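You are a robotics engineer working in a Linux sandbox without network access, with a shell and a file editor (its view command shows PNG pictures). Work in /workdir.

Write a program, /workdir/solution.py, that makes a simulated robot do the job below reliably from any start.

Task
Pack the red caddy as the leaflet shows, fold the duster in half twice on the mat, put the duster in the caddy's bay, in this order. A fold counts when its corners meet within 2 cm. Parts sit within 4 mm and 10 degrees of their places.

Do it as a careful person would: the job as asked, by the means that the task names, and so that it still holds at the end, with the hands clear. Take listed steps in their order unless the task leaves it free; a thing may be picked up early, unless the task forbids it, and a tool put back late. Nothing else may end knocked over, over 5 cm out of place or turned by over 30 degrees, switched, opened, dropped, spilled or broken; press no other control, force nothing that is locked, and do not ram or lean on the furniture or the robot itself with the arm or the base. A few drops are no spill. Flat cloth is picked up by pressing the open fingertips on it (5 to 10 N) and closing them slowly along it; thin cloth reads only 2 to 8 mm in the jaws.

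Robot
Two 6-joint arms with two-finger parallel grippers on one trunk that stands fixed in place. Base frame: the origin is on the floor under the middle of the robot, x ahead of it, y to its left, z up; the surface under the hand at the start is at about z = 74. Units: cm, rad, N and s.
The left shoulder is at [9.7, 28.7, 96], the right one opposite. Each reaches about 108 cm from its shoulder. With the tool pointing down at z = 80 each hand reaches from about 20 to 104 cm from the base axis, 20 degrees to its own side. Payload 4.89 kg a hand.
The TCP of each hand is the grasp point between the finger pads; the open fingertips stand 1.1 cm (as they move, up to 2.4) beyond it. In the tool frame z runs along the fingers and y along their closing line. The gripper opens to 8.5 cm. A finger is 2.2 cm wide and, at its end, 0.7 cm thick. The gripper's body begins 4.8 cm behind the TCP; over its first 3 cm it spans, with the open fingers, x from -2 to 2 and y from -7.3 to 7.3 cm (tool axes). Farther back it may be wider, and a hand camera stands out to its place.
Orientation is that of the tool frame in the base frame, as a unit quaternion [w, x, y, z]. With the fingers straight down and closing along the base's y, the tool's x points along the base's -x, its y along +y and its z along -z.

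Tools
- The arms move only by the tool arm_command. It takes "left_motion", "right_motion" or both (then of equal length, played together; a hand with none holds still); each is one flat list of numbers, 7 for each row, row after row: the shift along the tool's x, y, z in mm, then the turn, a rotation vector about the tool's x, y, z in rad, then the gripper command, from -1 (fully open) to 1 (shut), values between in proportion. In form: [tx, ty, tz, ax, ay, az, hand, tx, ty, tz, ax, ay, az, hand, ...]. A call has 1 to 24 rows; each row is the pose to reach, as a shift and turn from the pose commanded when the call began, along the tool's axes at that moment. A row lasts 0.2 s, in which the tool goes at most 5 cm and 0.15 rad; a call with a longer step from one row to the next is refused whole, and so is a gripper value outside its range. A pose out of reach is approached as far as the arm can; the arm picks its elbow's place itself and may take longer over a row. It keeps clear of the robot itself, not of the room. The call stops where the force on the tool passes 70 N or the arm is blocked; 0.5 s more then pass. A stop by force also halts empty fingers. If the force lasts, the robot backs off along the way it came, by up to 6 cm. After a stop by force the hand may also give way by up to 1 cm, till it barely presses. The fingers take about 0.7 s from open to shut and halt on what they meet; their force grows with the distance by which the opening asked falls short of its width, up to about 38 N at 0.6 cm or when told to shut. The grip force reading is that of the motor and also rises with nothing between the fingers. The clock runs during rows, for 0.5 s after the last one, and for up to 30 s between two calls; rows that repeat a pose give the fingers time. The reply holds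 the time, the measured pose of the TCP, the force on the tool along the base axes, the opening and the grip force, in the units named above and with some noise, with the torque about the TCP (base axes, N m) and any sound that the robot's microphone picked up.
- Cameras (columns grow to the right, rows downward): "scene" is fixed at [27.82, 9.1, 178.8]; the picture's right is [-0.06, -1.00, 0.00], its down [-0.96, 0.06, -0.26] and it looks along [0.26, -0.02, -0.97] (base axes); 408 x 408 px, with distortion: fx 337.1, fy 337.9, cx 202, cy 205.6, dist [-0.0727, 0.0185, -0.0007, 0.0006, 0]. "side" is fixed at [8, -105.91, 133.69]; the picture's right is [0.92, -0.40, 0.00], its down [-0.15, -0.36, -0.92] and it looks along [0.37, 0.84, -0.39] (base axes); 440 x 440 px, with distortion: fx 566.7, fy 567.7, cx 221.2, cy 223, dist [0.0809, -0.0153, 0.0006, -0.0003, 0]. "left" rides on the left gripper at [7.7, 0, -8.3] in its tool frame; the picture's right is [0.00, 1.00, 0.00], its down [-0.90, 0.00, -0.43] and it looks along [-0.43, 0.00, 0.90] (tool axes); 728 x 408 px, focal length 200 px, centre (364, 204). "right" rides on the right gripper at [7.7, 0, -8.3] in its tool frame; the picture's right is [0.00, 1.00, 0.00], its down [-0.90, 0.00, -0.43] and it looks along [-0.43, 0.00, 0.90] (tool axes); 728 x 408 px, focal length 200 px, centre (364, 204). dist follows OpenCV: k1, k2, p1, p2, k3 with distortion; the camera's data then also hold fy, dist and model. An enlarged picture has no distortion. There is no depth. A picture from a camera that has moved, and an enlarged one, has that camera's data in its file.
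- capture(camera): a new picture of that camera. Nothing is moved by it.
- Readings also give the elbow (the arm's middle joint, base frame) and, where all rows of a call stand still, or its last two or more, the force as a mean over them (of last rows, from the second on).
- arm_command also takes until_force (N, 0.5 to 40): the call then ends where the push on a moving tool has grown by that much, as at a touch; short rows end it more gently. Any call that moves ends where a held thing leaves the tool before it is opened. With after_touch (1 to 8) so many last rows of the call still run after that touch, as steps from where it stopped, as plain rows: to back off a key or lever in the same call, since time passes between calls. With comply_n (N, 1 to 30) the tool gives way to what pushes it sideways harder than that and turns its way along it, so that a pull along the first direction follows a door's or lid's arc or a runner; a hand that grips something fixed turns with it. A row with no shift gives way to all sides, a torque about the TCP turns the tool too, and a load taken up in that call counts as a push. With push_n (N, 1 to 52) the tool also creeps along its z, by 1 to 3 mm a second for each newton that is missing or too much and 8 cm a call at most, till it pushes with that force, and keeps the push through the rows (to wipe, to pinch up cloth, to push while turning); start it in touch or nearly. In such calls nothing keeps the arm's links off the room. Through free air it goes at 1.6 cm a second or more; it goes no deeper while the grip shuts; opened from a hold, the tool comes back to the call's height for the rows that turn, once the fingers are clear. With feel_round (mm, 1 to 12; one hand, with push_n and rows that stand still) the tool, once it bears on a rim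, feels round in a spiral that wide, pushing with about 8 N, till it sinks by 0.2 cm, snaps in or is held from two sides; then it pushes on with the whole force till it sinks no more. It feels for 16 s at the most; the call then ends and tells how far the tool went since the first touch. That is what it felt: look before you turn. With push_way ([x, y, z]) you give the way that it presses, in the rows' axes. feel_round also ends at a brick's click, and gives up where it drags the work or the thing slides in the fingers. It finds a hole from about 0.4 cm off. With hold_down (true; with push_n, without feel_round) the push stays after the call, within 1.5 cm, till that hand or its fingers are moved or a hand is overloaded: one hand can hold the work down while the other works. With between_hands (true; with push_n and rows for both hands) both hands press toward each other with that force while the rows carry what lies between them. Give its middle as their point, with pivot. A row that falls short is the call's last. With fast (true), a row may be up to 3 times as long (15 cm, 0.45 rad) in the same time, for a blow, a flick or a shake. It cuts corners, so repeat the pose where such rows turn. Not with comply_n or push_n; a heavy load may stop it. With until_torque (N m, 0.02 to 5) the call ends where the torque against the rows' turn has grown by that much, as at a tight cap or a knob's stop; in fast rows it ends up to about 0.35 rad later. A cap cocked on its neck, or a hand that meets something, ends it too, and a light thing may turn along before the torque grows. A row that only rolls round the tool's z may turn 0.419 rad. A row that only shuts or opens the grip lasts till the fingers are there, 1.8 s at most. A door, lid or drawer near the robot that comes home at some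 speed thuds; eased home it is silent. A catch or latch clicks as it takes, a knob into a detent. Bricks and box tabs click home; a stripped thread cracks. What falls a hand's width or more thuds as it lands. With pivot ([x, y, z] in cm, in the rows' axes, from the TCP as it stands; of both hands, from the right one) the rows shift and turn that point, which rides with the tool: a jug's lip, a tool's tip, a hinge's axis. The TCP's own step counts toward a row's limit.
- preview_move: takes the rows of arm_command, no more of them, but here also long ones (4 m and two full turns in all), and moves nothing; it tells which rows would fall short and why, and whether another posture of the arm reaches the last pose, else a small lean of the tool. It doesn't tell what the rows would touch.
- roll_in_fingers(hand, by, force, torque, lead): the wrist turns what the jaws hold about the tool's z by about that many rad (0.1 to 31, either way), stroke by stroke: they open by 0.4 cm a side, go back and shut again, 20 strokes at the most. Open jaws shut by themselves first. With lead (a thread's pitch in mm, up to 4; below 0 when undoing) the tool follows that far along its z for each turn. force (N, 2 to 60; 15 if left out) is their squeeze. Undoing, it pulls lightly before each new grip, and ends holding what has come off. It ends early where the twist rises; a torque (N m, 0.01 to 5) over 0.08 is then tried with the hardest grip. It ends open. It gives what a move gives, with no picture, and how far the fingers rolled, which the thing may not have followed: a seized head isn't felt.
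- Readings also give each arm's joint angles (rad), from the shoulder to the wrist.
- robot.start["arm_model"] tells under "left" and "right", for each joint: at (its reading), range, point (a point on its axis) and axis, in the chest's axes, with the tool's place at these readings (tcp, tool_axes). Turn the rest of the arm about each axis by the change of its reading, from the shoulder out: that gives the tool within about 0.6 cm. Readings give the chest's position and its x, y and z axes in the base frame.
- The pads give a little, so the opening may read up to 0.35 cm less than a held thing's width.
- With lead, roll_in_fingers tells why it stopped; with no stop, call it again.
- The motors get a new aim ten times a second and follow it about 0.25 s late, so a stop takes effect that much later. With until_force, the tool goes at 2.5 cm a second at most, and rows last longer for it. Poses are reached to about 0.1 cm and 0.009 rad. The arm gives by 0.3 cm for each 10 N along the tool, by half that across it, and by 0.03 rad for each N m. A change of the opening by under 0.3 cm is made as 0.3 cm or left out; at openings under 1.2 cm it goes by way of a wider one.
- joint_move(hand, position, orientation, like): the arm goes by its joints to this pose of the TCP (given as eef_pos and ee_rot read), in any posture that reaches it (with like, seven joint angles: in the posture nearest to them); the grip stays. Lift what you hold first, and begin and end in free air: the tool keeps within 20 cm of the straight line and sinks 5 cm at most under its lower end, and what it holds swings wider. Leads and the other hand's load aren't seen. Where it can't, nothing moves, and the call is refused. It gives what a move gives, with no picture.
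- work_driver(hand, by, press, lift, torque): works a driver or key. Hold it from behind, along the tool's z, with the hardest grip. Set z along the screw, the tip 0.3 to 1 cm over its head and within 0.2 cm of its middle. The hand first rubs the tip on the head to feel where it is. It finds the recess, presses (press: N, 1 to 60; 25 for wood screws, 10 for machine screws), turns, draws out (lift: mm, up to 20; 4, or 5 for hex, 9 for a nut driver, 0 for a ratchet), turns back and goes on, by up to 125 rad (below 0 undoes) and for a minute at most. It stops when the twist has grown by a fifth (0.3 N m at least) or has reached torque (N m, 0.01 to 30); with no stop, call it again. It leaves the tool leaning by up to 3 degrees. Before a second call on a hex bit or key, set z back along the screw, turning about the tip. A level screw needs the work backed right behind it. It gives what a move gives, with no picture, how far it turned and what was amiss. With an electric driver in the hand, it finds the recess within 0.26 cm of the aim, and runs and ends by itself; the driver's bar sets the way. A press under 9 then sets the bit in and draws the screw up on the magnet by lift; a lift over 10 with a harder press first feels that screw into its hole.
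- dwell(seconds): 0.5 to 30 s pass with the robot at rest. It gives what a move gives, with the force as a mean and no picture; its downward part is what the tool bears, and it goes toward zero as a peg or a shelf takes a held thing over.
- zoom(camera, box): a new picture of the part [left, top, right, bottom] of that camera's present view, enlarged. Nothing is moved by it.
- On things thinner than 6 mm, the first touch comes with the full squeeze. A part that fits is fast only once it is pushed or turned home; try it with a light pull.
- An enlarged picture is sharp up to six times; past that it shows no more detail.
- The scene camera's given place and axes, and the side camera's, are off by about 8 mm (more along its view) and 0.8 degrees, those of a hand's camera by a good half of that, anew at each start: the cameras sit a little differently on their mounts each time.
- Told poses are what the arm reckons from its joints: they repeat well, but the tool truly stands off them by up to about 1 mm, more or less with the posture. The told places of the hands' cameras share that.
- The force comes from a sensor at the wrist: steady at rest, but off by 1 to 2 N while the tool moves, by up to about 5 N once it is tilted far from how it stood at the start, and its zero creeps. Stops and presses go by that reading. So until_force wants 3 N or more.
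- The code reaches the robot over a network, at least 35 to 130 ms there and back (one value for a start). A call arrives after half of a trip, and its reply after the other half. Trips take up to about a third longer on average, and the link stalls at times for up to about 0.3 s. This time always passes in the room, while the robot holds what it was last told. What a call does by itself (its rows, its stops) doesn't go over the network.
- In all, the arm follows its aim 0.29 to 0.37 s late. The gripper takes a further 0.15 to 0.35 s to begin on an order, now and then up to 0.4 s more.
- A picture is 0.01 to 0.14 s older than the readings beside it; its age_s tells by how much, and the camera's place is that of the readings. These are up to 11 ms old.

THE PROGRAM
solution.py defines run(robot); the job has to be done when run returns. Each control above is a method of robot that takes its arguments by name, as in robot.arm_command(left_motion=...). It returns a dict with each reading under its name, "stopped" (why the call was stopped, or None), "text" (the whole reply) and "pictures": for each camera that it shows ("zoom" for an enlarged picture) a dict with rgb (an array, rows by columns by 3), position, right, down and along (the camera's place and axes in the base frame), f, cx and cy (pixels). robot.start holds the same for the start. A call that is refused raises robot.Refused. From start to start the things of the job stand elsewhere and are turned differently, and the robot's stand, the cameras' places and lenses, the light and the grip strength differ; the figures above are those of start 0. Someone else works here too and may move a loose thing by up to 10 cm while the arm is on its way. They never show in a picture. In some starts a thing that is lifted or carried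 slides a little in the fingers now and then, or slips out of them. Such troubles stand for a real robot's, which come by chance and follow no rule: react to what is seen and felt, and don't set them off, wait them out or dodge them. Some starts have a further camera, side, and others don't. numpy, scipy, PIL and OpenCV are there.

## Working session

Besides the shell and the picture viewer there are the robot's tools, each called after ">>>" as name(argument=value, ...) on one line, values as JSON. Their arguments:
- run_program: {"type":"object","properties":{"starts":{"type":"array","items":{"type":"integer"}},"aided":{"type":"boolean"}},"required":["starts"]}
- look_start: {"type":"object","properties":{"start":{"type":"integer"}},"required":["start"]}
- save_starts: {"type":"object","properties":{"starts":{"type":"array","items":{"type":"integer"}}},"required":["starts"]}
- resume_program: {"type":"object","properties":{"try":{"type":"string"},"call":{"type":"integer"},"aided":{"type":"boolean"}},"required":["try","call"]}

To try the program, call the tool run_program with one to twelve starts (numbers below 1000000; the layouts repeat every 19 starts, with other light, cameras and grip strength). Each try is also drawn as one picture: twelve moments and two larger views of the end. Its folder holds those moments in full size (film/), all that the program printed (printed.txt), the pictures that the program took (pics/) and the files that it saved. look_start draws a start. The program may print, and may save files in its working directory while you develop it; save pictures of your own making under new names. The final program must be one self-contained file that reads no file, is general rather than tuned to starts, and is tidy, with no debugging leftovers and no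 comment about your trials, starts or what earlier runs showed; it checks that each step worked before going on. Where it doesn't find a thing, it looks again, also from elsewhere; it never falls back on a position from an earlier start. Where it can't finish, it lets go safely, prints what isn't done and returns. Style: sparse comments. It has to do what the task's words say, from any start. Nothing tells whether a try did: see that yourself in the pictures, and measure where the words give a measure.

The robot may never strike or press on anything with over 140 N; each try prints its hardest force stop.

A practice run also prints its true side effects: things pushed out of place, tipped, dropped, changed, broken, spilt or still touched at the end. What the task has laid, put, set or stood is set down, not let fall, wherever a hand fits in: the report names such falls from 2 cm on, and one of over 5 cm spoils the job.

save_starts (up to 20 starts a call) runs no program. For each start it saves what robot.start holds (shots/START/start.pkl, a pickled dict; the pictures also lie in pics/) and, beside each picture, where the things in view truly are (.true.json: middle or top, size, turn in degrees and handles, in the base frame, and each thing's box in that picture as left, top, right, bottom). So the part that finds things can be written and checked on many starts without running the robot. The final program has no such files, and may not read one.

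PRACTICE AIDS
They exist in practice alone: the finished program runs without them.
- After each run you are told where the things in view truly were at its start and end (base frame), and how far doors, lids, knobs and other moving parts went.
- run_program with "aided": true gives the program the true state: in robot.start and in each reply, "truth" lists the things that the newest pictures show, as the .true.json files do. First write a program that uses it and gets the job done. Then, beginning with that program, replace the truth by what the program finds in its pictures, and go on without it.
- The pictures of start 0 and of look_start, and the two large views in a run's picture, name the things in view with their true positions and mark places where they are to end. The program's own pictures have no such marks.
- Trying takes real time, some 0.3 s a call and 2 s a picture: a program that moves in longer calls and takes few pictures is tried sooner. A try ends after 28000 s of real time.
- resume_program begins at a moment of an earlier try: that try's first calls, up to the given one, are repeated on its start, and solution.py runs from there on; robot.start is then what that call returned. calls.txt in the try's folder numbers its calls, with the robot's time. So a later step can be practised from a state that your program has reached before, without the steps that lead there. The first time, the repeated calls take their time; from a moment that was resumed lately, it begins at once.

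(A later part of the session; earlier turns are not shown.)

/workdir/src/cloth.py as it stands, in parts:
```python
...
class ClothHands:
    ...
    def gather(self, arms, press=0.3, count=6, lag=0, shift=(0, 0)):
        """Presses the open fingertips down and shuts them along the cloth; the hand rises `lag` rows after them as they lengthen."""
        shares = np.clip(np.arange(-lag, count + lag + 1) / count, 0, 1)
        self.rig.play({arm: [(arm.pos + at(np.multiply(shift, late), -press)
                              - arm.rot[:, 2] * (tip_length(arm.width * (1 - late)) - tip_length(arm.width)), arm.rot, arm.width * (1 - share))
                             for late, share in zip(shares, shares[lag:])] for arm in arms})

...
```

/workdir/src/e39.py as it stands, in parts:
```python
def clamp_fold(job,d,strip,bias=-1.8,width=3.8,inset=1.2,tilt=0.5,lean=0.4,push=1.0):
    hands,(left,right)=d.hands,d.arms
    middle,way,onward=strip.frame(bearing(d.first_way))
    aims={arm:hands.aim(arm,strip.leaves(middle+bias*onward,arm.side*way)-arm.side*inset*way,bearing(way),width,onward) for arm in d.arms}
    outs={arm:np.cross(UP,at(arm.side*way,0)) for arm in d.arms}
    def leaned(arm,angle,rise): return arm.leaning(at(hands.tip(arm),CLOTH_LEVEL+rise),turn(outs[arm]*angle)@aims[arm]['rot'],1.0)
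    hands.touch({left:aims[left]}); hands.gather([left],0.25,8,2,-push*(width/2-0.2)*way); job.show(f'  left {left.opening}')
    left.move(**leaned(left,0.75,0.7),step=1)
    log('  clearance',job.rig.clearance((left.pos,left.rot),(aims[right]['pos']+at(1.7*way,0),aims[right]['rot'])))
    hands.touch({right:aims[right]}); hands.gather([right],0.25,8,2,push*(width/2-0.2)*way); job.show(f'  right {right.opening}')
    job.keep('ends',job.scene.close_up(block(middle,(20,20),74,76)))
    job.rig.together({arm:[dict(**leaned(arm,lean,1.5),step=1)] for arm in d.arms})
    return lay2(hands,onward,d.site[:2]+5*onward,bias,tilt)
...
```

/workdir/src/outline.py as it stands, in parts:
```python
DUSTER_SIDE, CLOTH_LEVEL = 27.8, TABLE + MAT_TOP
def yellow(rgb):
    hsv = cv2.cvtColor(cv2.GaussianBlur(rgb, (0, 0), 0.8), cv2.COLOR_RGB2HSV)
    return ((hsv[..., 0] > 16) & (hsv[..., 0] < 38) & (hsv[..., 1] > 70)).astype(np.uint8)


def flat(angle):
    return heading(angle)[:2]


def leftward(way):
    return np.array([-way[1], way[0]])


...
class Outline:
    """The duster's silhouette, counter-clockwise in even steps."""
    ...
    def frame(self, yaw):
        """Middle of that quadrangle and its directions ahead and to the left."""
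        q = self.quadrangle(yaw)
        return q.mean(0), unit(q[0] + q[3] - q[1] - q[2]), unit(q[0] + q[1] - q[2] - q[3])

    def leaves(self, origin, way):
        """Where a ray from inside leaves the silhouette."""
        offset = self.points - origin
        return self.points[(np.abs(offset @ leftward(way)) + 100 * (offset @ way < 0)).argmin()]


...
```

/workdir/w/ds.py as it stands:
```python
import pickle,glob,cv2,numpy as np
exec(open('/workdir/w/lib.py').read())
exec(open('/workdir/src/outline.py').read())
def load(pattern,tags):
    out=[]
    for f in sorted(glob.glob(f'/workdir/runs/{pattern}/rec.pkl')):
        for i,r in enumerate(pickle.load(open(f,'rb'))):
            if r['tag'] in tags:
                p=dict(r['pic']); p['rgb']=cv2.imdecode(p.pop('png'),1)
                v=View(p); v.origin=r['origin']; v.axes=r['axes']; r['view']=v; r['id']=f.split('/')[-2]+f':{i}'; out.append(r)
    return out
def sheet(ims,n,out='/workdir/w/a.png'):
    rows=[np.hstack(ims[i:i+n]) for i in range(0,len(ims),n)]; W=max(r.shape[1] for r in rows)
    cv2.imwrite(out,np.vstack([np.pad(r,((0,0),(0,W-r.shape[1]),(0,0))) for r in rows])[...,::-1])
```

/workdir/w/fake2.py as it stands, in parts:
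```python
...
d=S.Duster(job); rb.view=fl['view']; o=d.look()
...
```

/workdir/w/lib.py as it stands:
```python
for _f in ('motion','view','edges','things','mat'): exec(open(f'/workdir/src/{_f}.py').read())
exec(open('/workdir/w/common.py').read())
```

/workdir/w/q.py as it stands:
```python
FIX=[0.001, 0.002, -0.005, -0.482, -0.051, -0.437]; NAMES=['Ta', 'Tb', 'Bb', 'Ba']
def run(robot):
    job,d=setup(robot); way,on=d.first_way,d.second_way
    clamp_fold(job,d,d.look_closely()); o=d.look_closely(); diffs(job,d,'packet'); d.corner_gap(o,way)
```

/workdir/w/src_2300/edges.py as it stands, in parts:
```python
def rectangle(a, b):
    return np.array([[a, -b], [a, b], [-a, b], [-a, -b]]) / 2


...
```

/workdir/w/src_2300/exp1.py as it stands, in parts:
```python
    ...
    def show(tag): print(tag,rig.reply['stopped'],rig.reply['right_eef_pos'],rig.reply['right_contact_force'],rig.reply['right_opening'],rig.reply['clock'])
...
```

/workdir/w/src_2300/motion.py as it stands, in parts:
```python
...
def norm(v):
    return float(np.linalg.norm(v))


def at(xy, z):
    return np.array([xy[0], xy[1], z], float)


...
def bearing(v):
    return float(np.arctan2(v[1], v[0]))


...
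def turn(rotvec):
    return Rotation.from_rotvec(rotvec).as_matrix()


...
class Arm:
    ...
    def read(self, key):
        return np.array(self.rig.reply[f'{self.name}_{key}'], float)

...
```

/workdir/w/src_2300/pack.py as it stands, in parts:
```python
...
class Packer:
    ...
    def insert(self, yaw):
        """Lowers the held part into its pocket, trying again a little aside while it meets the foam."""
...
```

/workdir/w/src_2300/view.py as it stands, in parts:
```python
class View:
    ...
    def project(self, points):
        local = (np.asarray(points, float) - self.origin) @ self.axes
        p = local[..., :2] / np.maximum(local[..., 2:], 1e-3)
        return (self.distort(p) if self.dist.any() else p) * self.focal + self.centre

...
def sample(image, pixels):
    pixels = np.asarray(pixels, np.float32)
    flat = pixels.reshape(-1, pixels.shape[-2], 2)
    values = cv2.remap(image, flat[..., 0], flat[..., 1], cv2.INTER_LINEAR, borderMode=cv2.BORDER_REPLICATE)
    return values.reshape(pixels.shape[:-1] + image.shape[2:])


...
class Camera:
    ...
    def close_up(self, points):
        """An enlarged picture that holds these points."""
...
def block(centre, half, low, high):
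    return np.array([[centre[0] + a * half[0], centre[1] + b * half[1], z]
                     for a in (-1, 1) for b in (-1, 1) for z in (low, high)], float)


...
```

```bash
cd /workdir; cut -c1-200 runs/123_start84/log.txt; cat > w/raw.py <<'E'
import sys
exec(open('w/ds.py').read())
ims=[]
for run in sys.argv[1:]:
  for r in load(run,['ends','hang','packet','hem']):
    im=r['view'].rgb.copy()
    if r['c'] is not None:
        for p in r['view'].project(r['c']): cv2.circle(im,tuple(int(x) for x in p),2,(0,0,255),-1)
    ims.append(cv2.resize(im,(500,500)))
sheet(ims,min(4,len(ims)))
E
python3 w/raw.py 123_start84
```

```text
start t527 Ba(-13.1,7.1,0.1) Bb(14.4,5.4,0.4) Ta(-12.9,6.8,0.5) Tb(13.9,4.9,1.0) [0.6, 0.9]
  left 0.41 t540 Ba(-13.1,7.1,0.1) Bb(14.4,5.4,0.4) Ta(-12.4,6.5,0.5) Tb(13.8,4.9,0.6) [0.8, 1.0]
  clearance 3.1269224607665898
  right 0.2 t553 Ba(-13.1,7.1,0.1) Bb(14.5,5.4,0.4) Ta(-11.5,7.1,0.5) Tb(13.9,5.1,0.7) [0.8, 1.6]
  apart 8.344092374430451
   hang t559 Ba(8.2,-3.4,0.1) Bb(16.9,-8.4,1.5) Ta(10.3,3.3,4.4) Tb(19.2,3.9,10.1) [8.2, 10.1]
   laid [0.2, 0.15] t566 Ba(3.0,-3.5,0.1) Bb(8.3,-7.1,0.3) Ta(3.6,3.9,0.4) Tb(0.1,4.9,1.6) [3.8, 6.4]
packet Ta-Ba [0.7 7.4] Tb-Bb [-8.1 12.2] Bb-Ba [ 5.4 -3.5] z [0.3 0.1 0.4 1.2] 14.6 2.99
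   insets [0. 0. 0.] [0. 0. 0.] size 20.0 22.7
  PACKET 227 gap 0.0 excess 4.52 t573 Ba(3.0,-3.5,0.1) Bb(8.3,-7.1,0.4) Ta(3.7,3.8,0.3) Tb(0.3,5.1,1.2) [3.7, 6.4]
```

View /workdir/w/a.png

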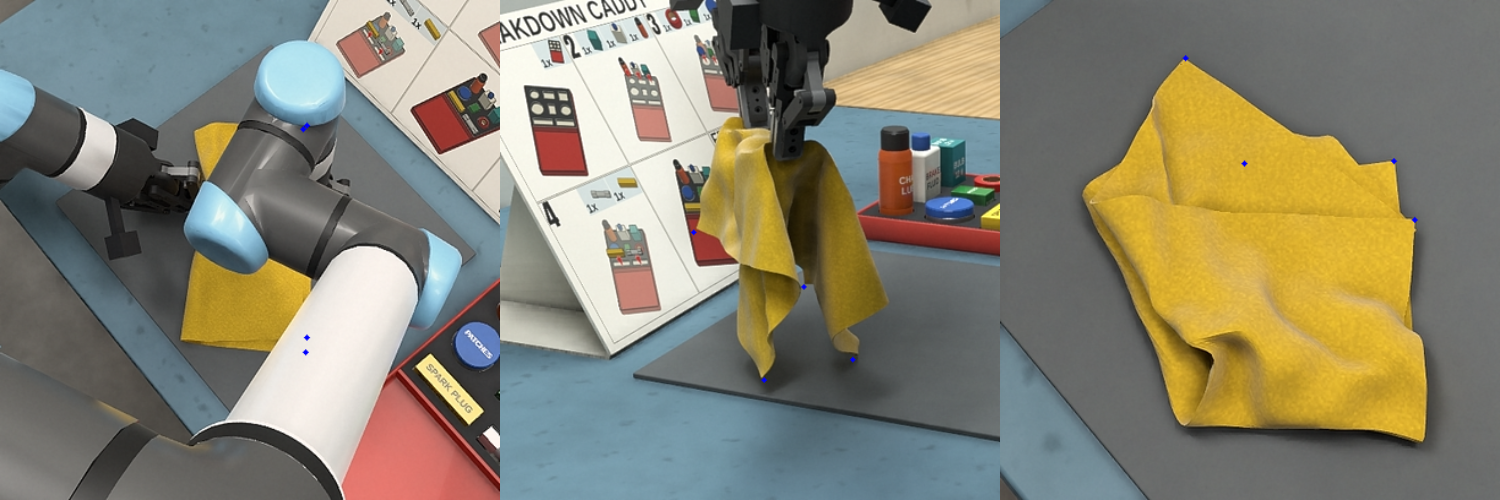

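```bash
cd /workdir; cat > w/t.py <<'E'
s=open('src/e39.py').read()
s=s.replace("""    def leaned(arm""","""    for arm in d.arms: aims[arm]['rot']=turn(outs[arm]*0.1)@aims[arm]['rot']; aims[arm]['pos']=aims[arm]['pos']+at(arm.side*way*0.2,0.19)
    def leaned(arm""")
s=s.replace("job.show(f'  right {right.opening}')","job.show(f'  right {right.opening} {right.read(\"contact_force\")}')")
s=s.replace("    job.keep('ends',job.scene.close_up(block(middle,(20,20),74,76)))\n","    job.keep('ends',Camera(job.rig,'side').close_up(block(middle,(12,12),74,80)))\n")
s=s.replace("hands.gather([right],0.25","hands.gather([right],0.3")
open('src/e39.py','w').write(s)
E
python3 w/t.py; sh w/build.sh src/dbg.py src/e38.py src/e39.py w/q.py; python3 w/fake2.py
```

```text
clamp None sim 34 cpu 0.1
```

>>> resume_program(try="117_start84", call=278, aided=true)

```text
start 84: the program ran to its end; ended at 573 s after 29 calls; force stops 0; side effects: none; picture: runs/124_start84/film.png
truly, at the start (base frame, cm): breakdown caddy middle [59.8, -34.3, 75.3], turned -90.0 degrees; chain lube can middle [71.0, -13.5, 79.4], turned -90.0 degrees; brake fluid bottle middle [71.0, 8.5, 78.4], turned -90.0 degrees; bulb carton middle [71.0, -2.5, 77.3], turned -90.0 degrees; patch tin middle [60.5, -2.5, 75.7], turned -90.0 degrees; fuse carton middle [50.5, -13.5, 75.6], turned -90.0 degrees; tape roll middle [60.5, 8.5, 75.4], turned -90.0 degrees; spark plug carton middle [60.5, -13.5, 75.6], turned -90.0 degrees; box spanner middle [50.5, 2.5, 75.5], turned -90.0 degrees; duster middle [71.0, 31.8, 76.0], its own corners [[62.8, 33.5, 76.2], [68.0, 30.8, 74.1], [69.3, 24.9, 74.7], [73.7, 40.9, 73.9]], 24% lying open; mat top [60.5, -2.5, 74.5], turned -90.0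 degrees; caddy's bay top [51.2, -34.3, 74.3], turned -90.0 degrees; rubber mat middle [60.5, -2.5, 74.2], turned -90.0 degrees; leaflet middle [90.9, -7.8, 87.3], turned -89.0 degrees
truly, at the end (base frame, cm): breakdown caddy middle [59.8, -34.3, 75.3], turned -90.0 degrees; chain lube can middle [74.4, -28.2, 80.3], turned -90.0 degrees; brake fluid bottle middle [74.3, -34.4, 79.3], turned -90.0 degrees; bulb carton middle [74.3, -40.5, 78.2], turned -90.0 degrees; patch tin middle [68.4, -28.3, 76.6], turned -90.0 degrees; fuse carton middle [68.4, -34.5, 76.5], turned -90.0 degrees; tape roll middle [68.5, -40.6, 76.3], turned -90.0 degrees; spark plug carton middle [62.8, -29.7, 76.5], turned -90.0 degrees; box spanner middle [62.8, -39.1, 76.4], turned -90.0 degrees; duster middle [55.1, -2.3, 75.5], its own corners [[65.9, -6.1, 74.8], [64.2, -4.6, 75.2], [61.3, 5.2, 76.1], [55.2, 4.3, 75.0]], 32% lying open; mat top [60.5, -2.5, 74.5], turned -90.0 degrees; caddy's bay top [51.2, -34.3, 74.3], turned -90.0 degrees
```

```bash
cd /workdir; cut -c1-200 runs/124_start84/log.txt; python3 w/raw.py 124_start84
```

```text
start t527 Ba(-13.1,7.1,0.1) Bb(14.4,5.4,0.4) Ta(-12.9,6.8,0.5) Tb(13.9,4.9,1.0) [0.6, 0.9]
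  left 0.32 t541 Ba(-13.1,7.0,0.1) Bb(14.4,5.4,0.4) Ta(-12.8,6.6,0.5) Tb(14.1,4.9,0.8) [0.6, 0.7]
  clearance 4.871728318965149
  right 0.15 [ 1.8 -3.   4.5] t553 Ba(-12.6,6.9,0.1) Bb(14.2,5.4,0.3) Ta(-12.5,6.6,0.5) Tb(14.2,5.0,0.6) [0.5, 0.5]
  apart 8.250025243753116
   hang t559 Ba(7.7,-5.9,0.1) Bb(18.0,-5.2,3.4) Ta(14.1,5.4,6.0) Tb(17.3,2.9,8.4) [4.7, 9.6]
   laid [0.32, 0.15] t567 Ba(2.3,-7.3,0.5) Bb(7.4,-3.5,1.3) Ta(2.5,7.6,0.3) Tb(2.3,5.4,0.8) [2.3, 6.3]
packet Ta-Ba [ 0.2 14.9] Tb-Bb [-4.9  9. ] Bb-Ba [4.9 3.7] z [0.3 0.5 1.6 0.7] 14.9 2.96
```

View /workdir/w/a.png

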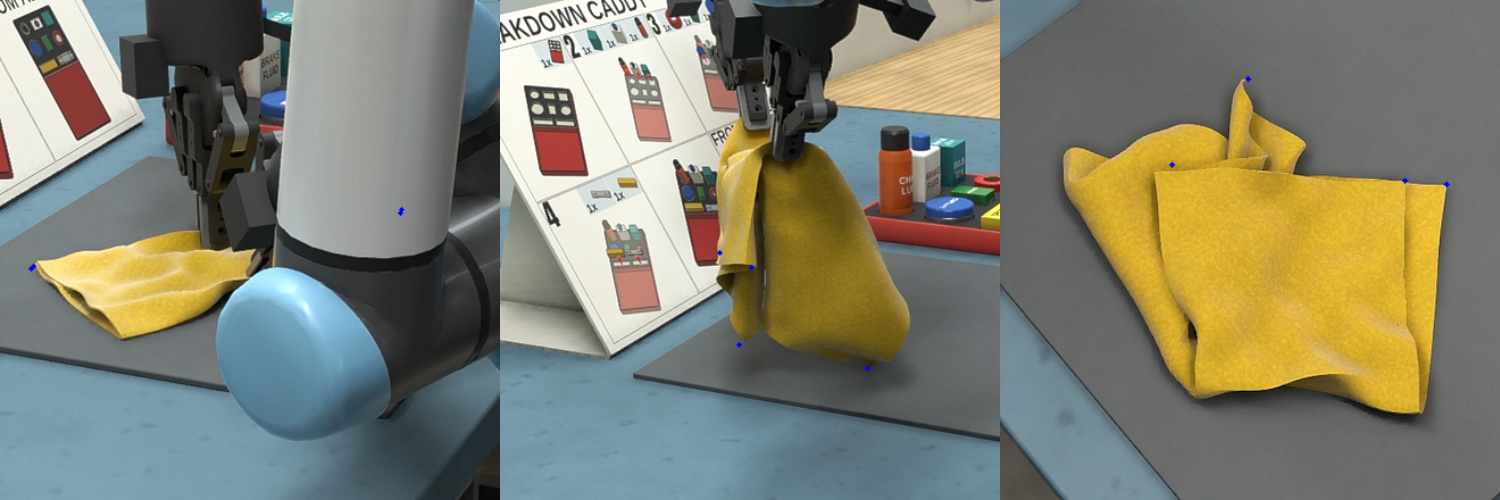

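```bash
cd /workdir; cat > w/hem.py <<'E'
import sys
exec(open('w/ds.py').read())
way=flat(0.75*np.pi); ims=[]
for d in sorted(glob.glob('runs/'+sys.argv[1])):
    R=load(d[5:],['strip','hem','ends','packet','round'])
    for i,r in enumerate(R):
        if r['tag']!='hem': continue
        s=[x for x in R[:i] if x['tag']=='strip'][-1]; o=Outline(s['outline']); middle,w,on=o.frame(bearing(way)); hem=o.leaves(middle-0.3*on,-w)
        v=r['view']; steps=np.arange(-3,3,0.05); pts=hem+np.linspace(-3,3,9)[:,None,None]*leftward(w)+steps[:,None]*w
        seen=sample(yellow(v.rgb),v.project(np.insert(pts,2,CLOTH_LEVEL,axis=-1))); e=steps[seen.argmax(1)]; off=np.percentile(e,70)
        k=0.03; X,Y=np.meshgrid((np.arange(330)-165)*k,(np.arange(200)-70)*k); P=hem+X[...,None]*on+Y[...,None]*w
        def til(v,z):
            im=sample(v.rgb,v.project(np.insert(P,2,z,axis=-1))); g=im[...,:2].astype(np.float32).mean(2); y=yellow(im)>0; ref=np.median(g[y]); e=np.clip((g/ref-1)*2.5+1,0.25,1.4)
            return np.where(y[...,None],np.clip(e[...,None]*[180,180,180],0,255),im*0.5).astype(np.uint8).copy()
        a=til(v,CLOTH_LEVEL); b=til(s['view'],CLOTH_LEVEL+0.2)[20:160].copy()
        y=int(70+(off+0.85-1.1*np.cos(0.4))/k)
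        for x in (-3.1,3.1): cv2.rectangle(a,(int(165+(x-0.35)/k),y),(int(165+(x+0.35)/k),y+66),(255,0,0),1)
        nxt=[x for x in R[i:] if x['tag'] in('packet','round')][0]; c=nxt['c']; sp=np.linalg.norm(c[:,None]-c,axis=2).max()
        cv2.putText(a,f"{r['id'][5:]} off {off:.2f} T{sp:.1f}",(2,14),0,0.5,(255,255,0) if sp<4 else (255,60,60),1); print(r['id'],e.round(2),round(sp,1))
        ims.append(np.vstack([a,b]))
sheet(ims,5)
E
python3 w/hem.py '122_*'
```

```text
122_start101:17 [0.45 0.3  0.3  0.25 0.2  0.15 0.15 0.15 0.15] 6.8
122_start102:16 [0.2  0.25 0.3  0.35 0.35 0.4  0.5  0.5  0.6 ] 2.1
122_start104:9 [0.25 0.25 0.25 0.25 0.25 0.3  0.3  0.3  0.25] 19.4
122_start104:21 [0.25 0.3  0.25 0.25 0.3  0.3  0.25 0.25 0.25] 3.3
122_start107:9 [0.15 0.25 0.35 0.5  0.65 0.65 0.6  0.6  0.6 ] 6.0
122_start107:27 [0.1  0.1  0.1  0.15 0.15 0.15 0.15 0.15 0.2 ] 3.5
122_start108:8 [0.1  0.1  0.1  0.1  0.05 0.1  0.1  0.1  0.1 ] 6.8
122_start108:20 [-0.    0.1   0.1   0.1   0.15  0.25  0.3   0.3   0.3 ] 4.6
122_start110:11 [ 0.1   0.05  0.05  0.05  0.05  0.05 -0.   -0.   -0.  ] 24.4
122_start110:25 [0.1  0.1  0.15 0.15 0.1  0.1  0.1  0.15 0.15] 2.5
122_start113:8 [-0.    0.05  0.1   0.15  0.25  0.2   0.1  -0.   -0.  ] 2.5
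122_start96:20 [0.2  0.2  0.15 0.15 0.2  0.2  0.15 0.1  0.15] 7.7
122_start97:12 [0.15 0.15 0.25 0.25 0.25 0.25 0.25 0.3  0.3 ] 15.9
122_start97:26 [0.25 0.25 0.2  0.15 0.15 0.2  0.2  0.3  0.35] 2.7
122_start98:9 [-0.    0.05  0.05  0.1   0.1   0.15  0.3   0.4   0.4 ] 2.2
122_start98:23 [0.15 0.1  0.1  0.1  0.05 0.05 0.05 0.1  0.1 ] 3.0
```

View /workdir/w/a.png

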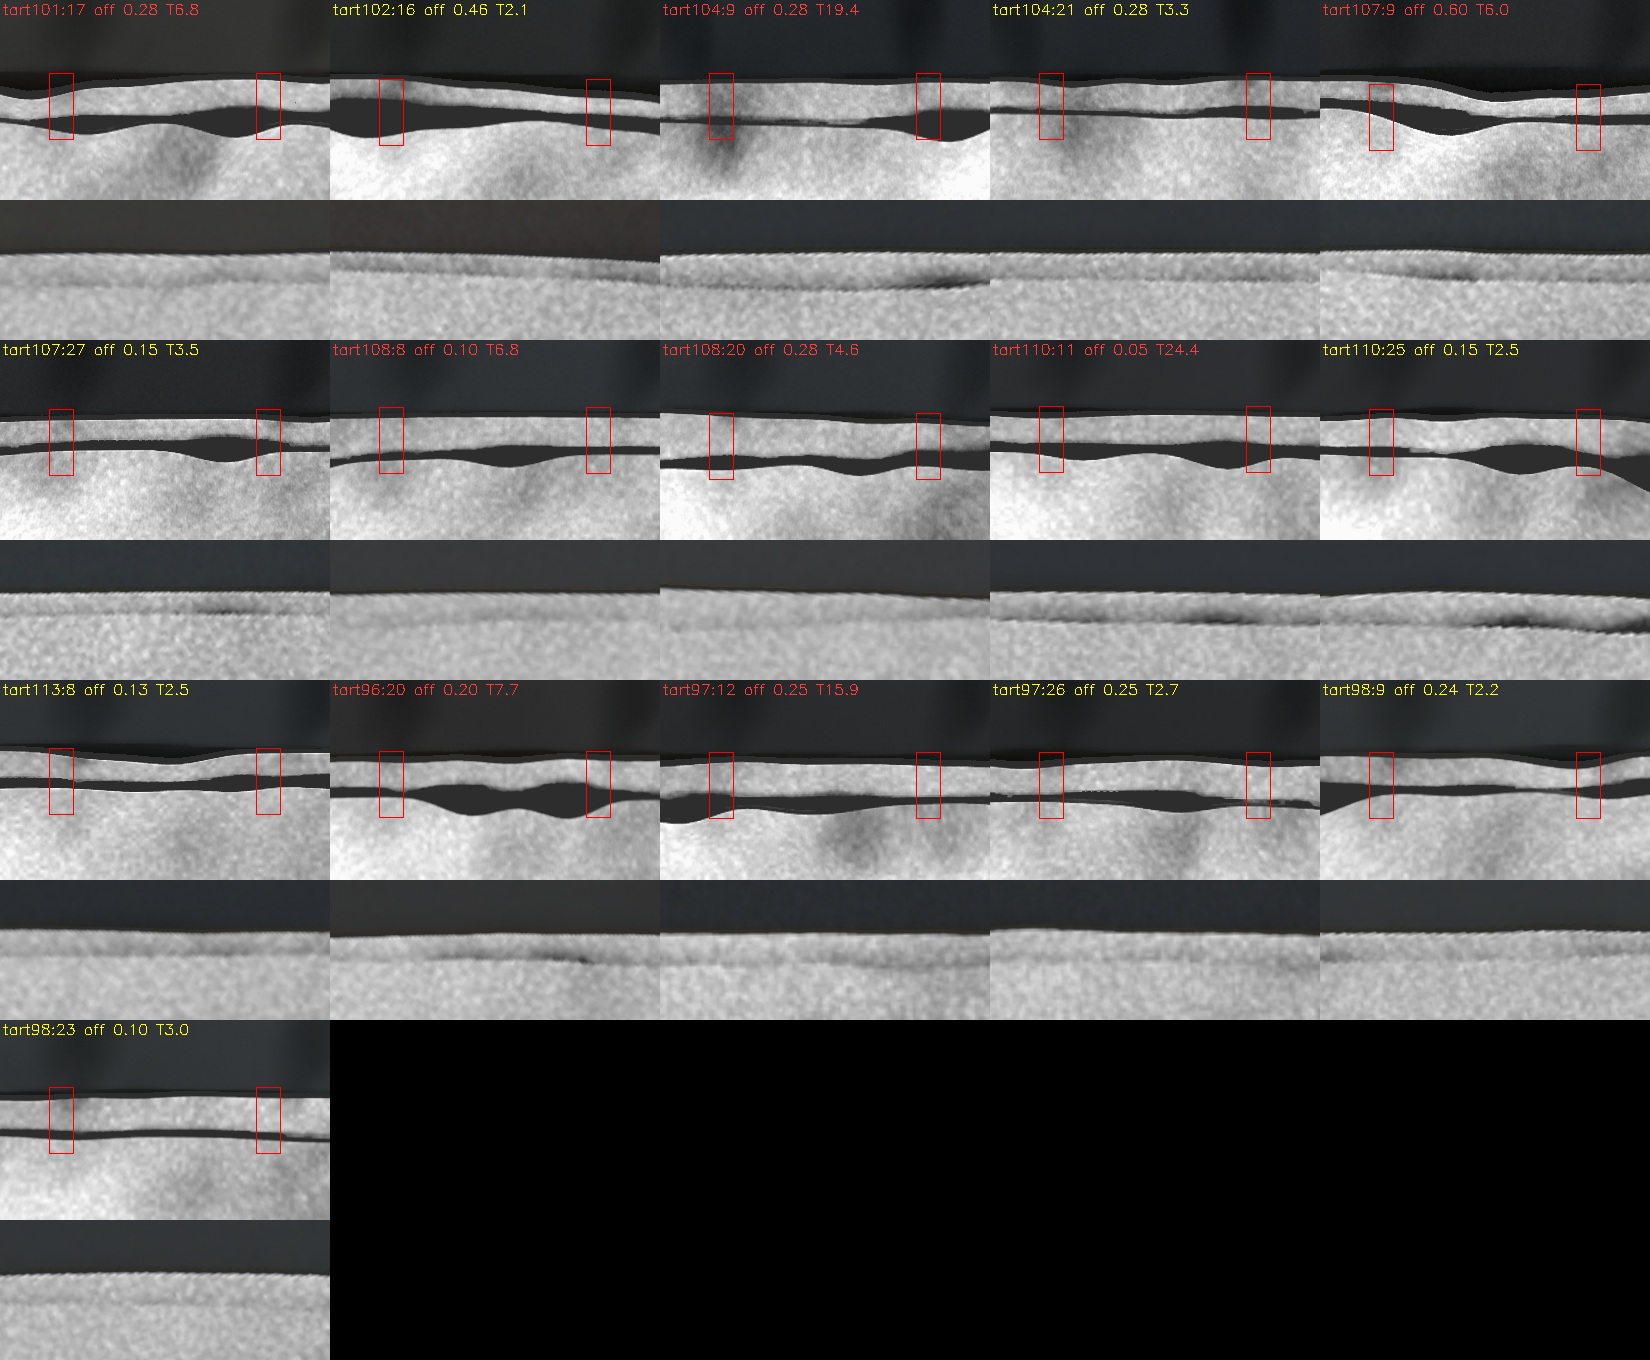

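```bash
cd /workdir; cat > w/ends.py <<'E'
import sys
exec(open('w/ds.py').read())
ims=[]
for pat in sys.argv[1:]:
  for d in sorted(glob.glob('runs/'+pat)):
    R=load(d[5:],['ends','packet','round'])
    for i,r in enumerate(R):
        if r['tag']!='ends': continue
        im=r['view'].rgb; a=cv2.resize(im[170:340,284:444],None,fx=2.05,fy=2.05,interpolation=cv2.INTER_CUBIC)
        nxt=[x for x in R[i:] if x['tag'] in('packet','round')][0]; c=nxt['c']; sp=np.linalg.norm(c[:,None]-c,axis=2).max()
        cv2.putText(a,f"{r['id'][5:]} T{sp:.1f}",(2,14),0,0.55,(0,255,255) if sp<4 else (255,60,60),2); ims.append(a)
sheet(ims,5)
E
python3 w/ends.py '122_*' 118_start84 117_start84 121_start84
```

```text
(no output)
```

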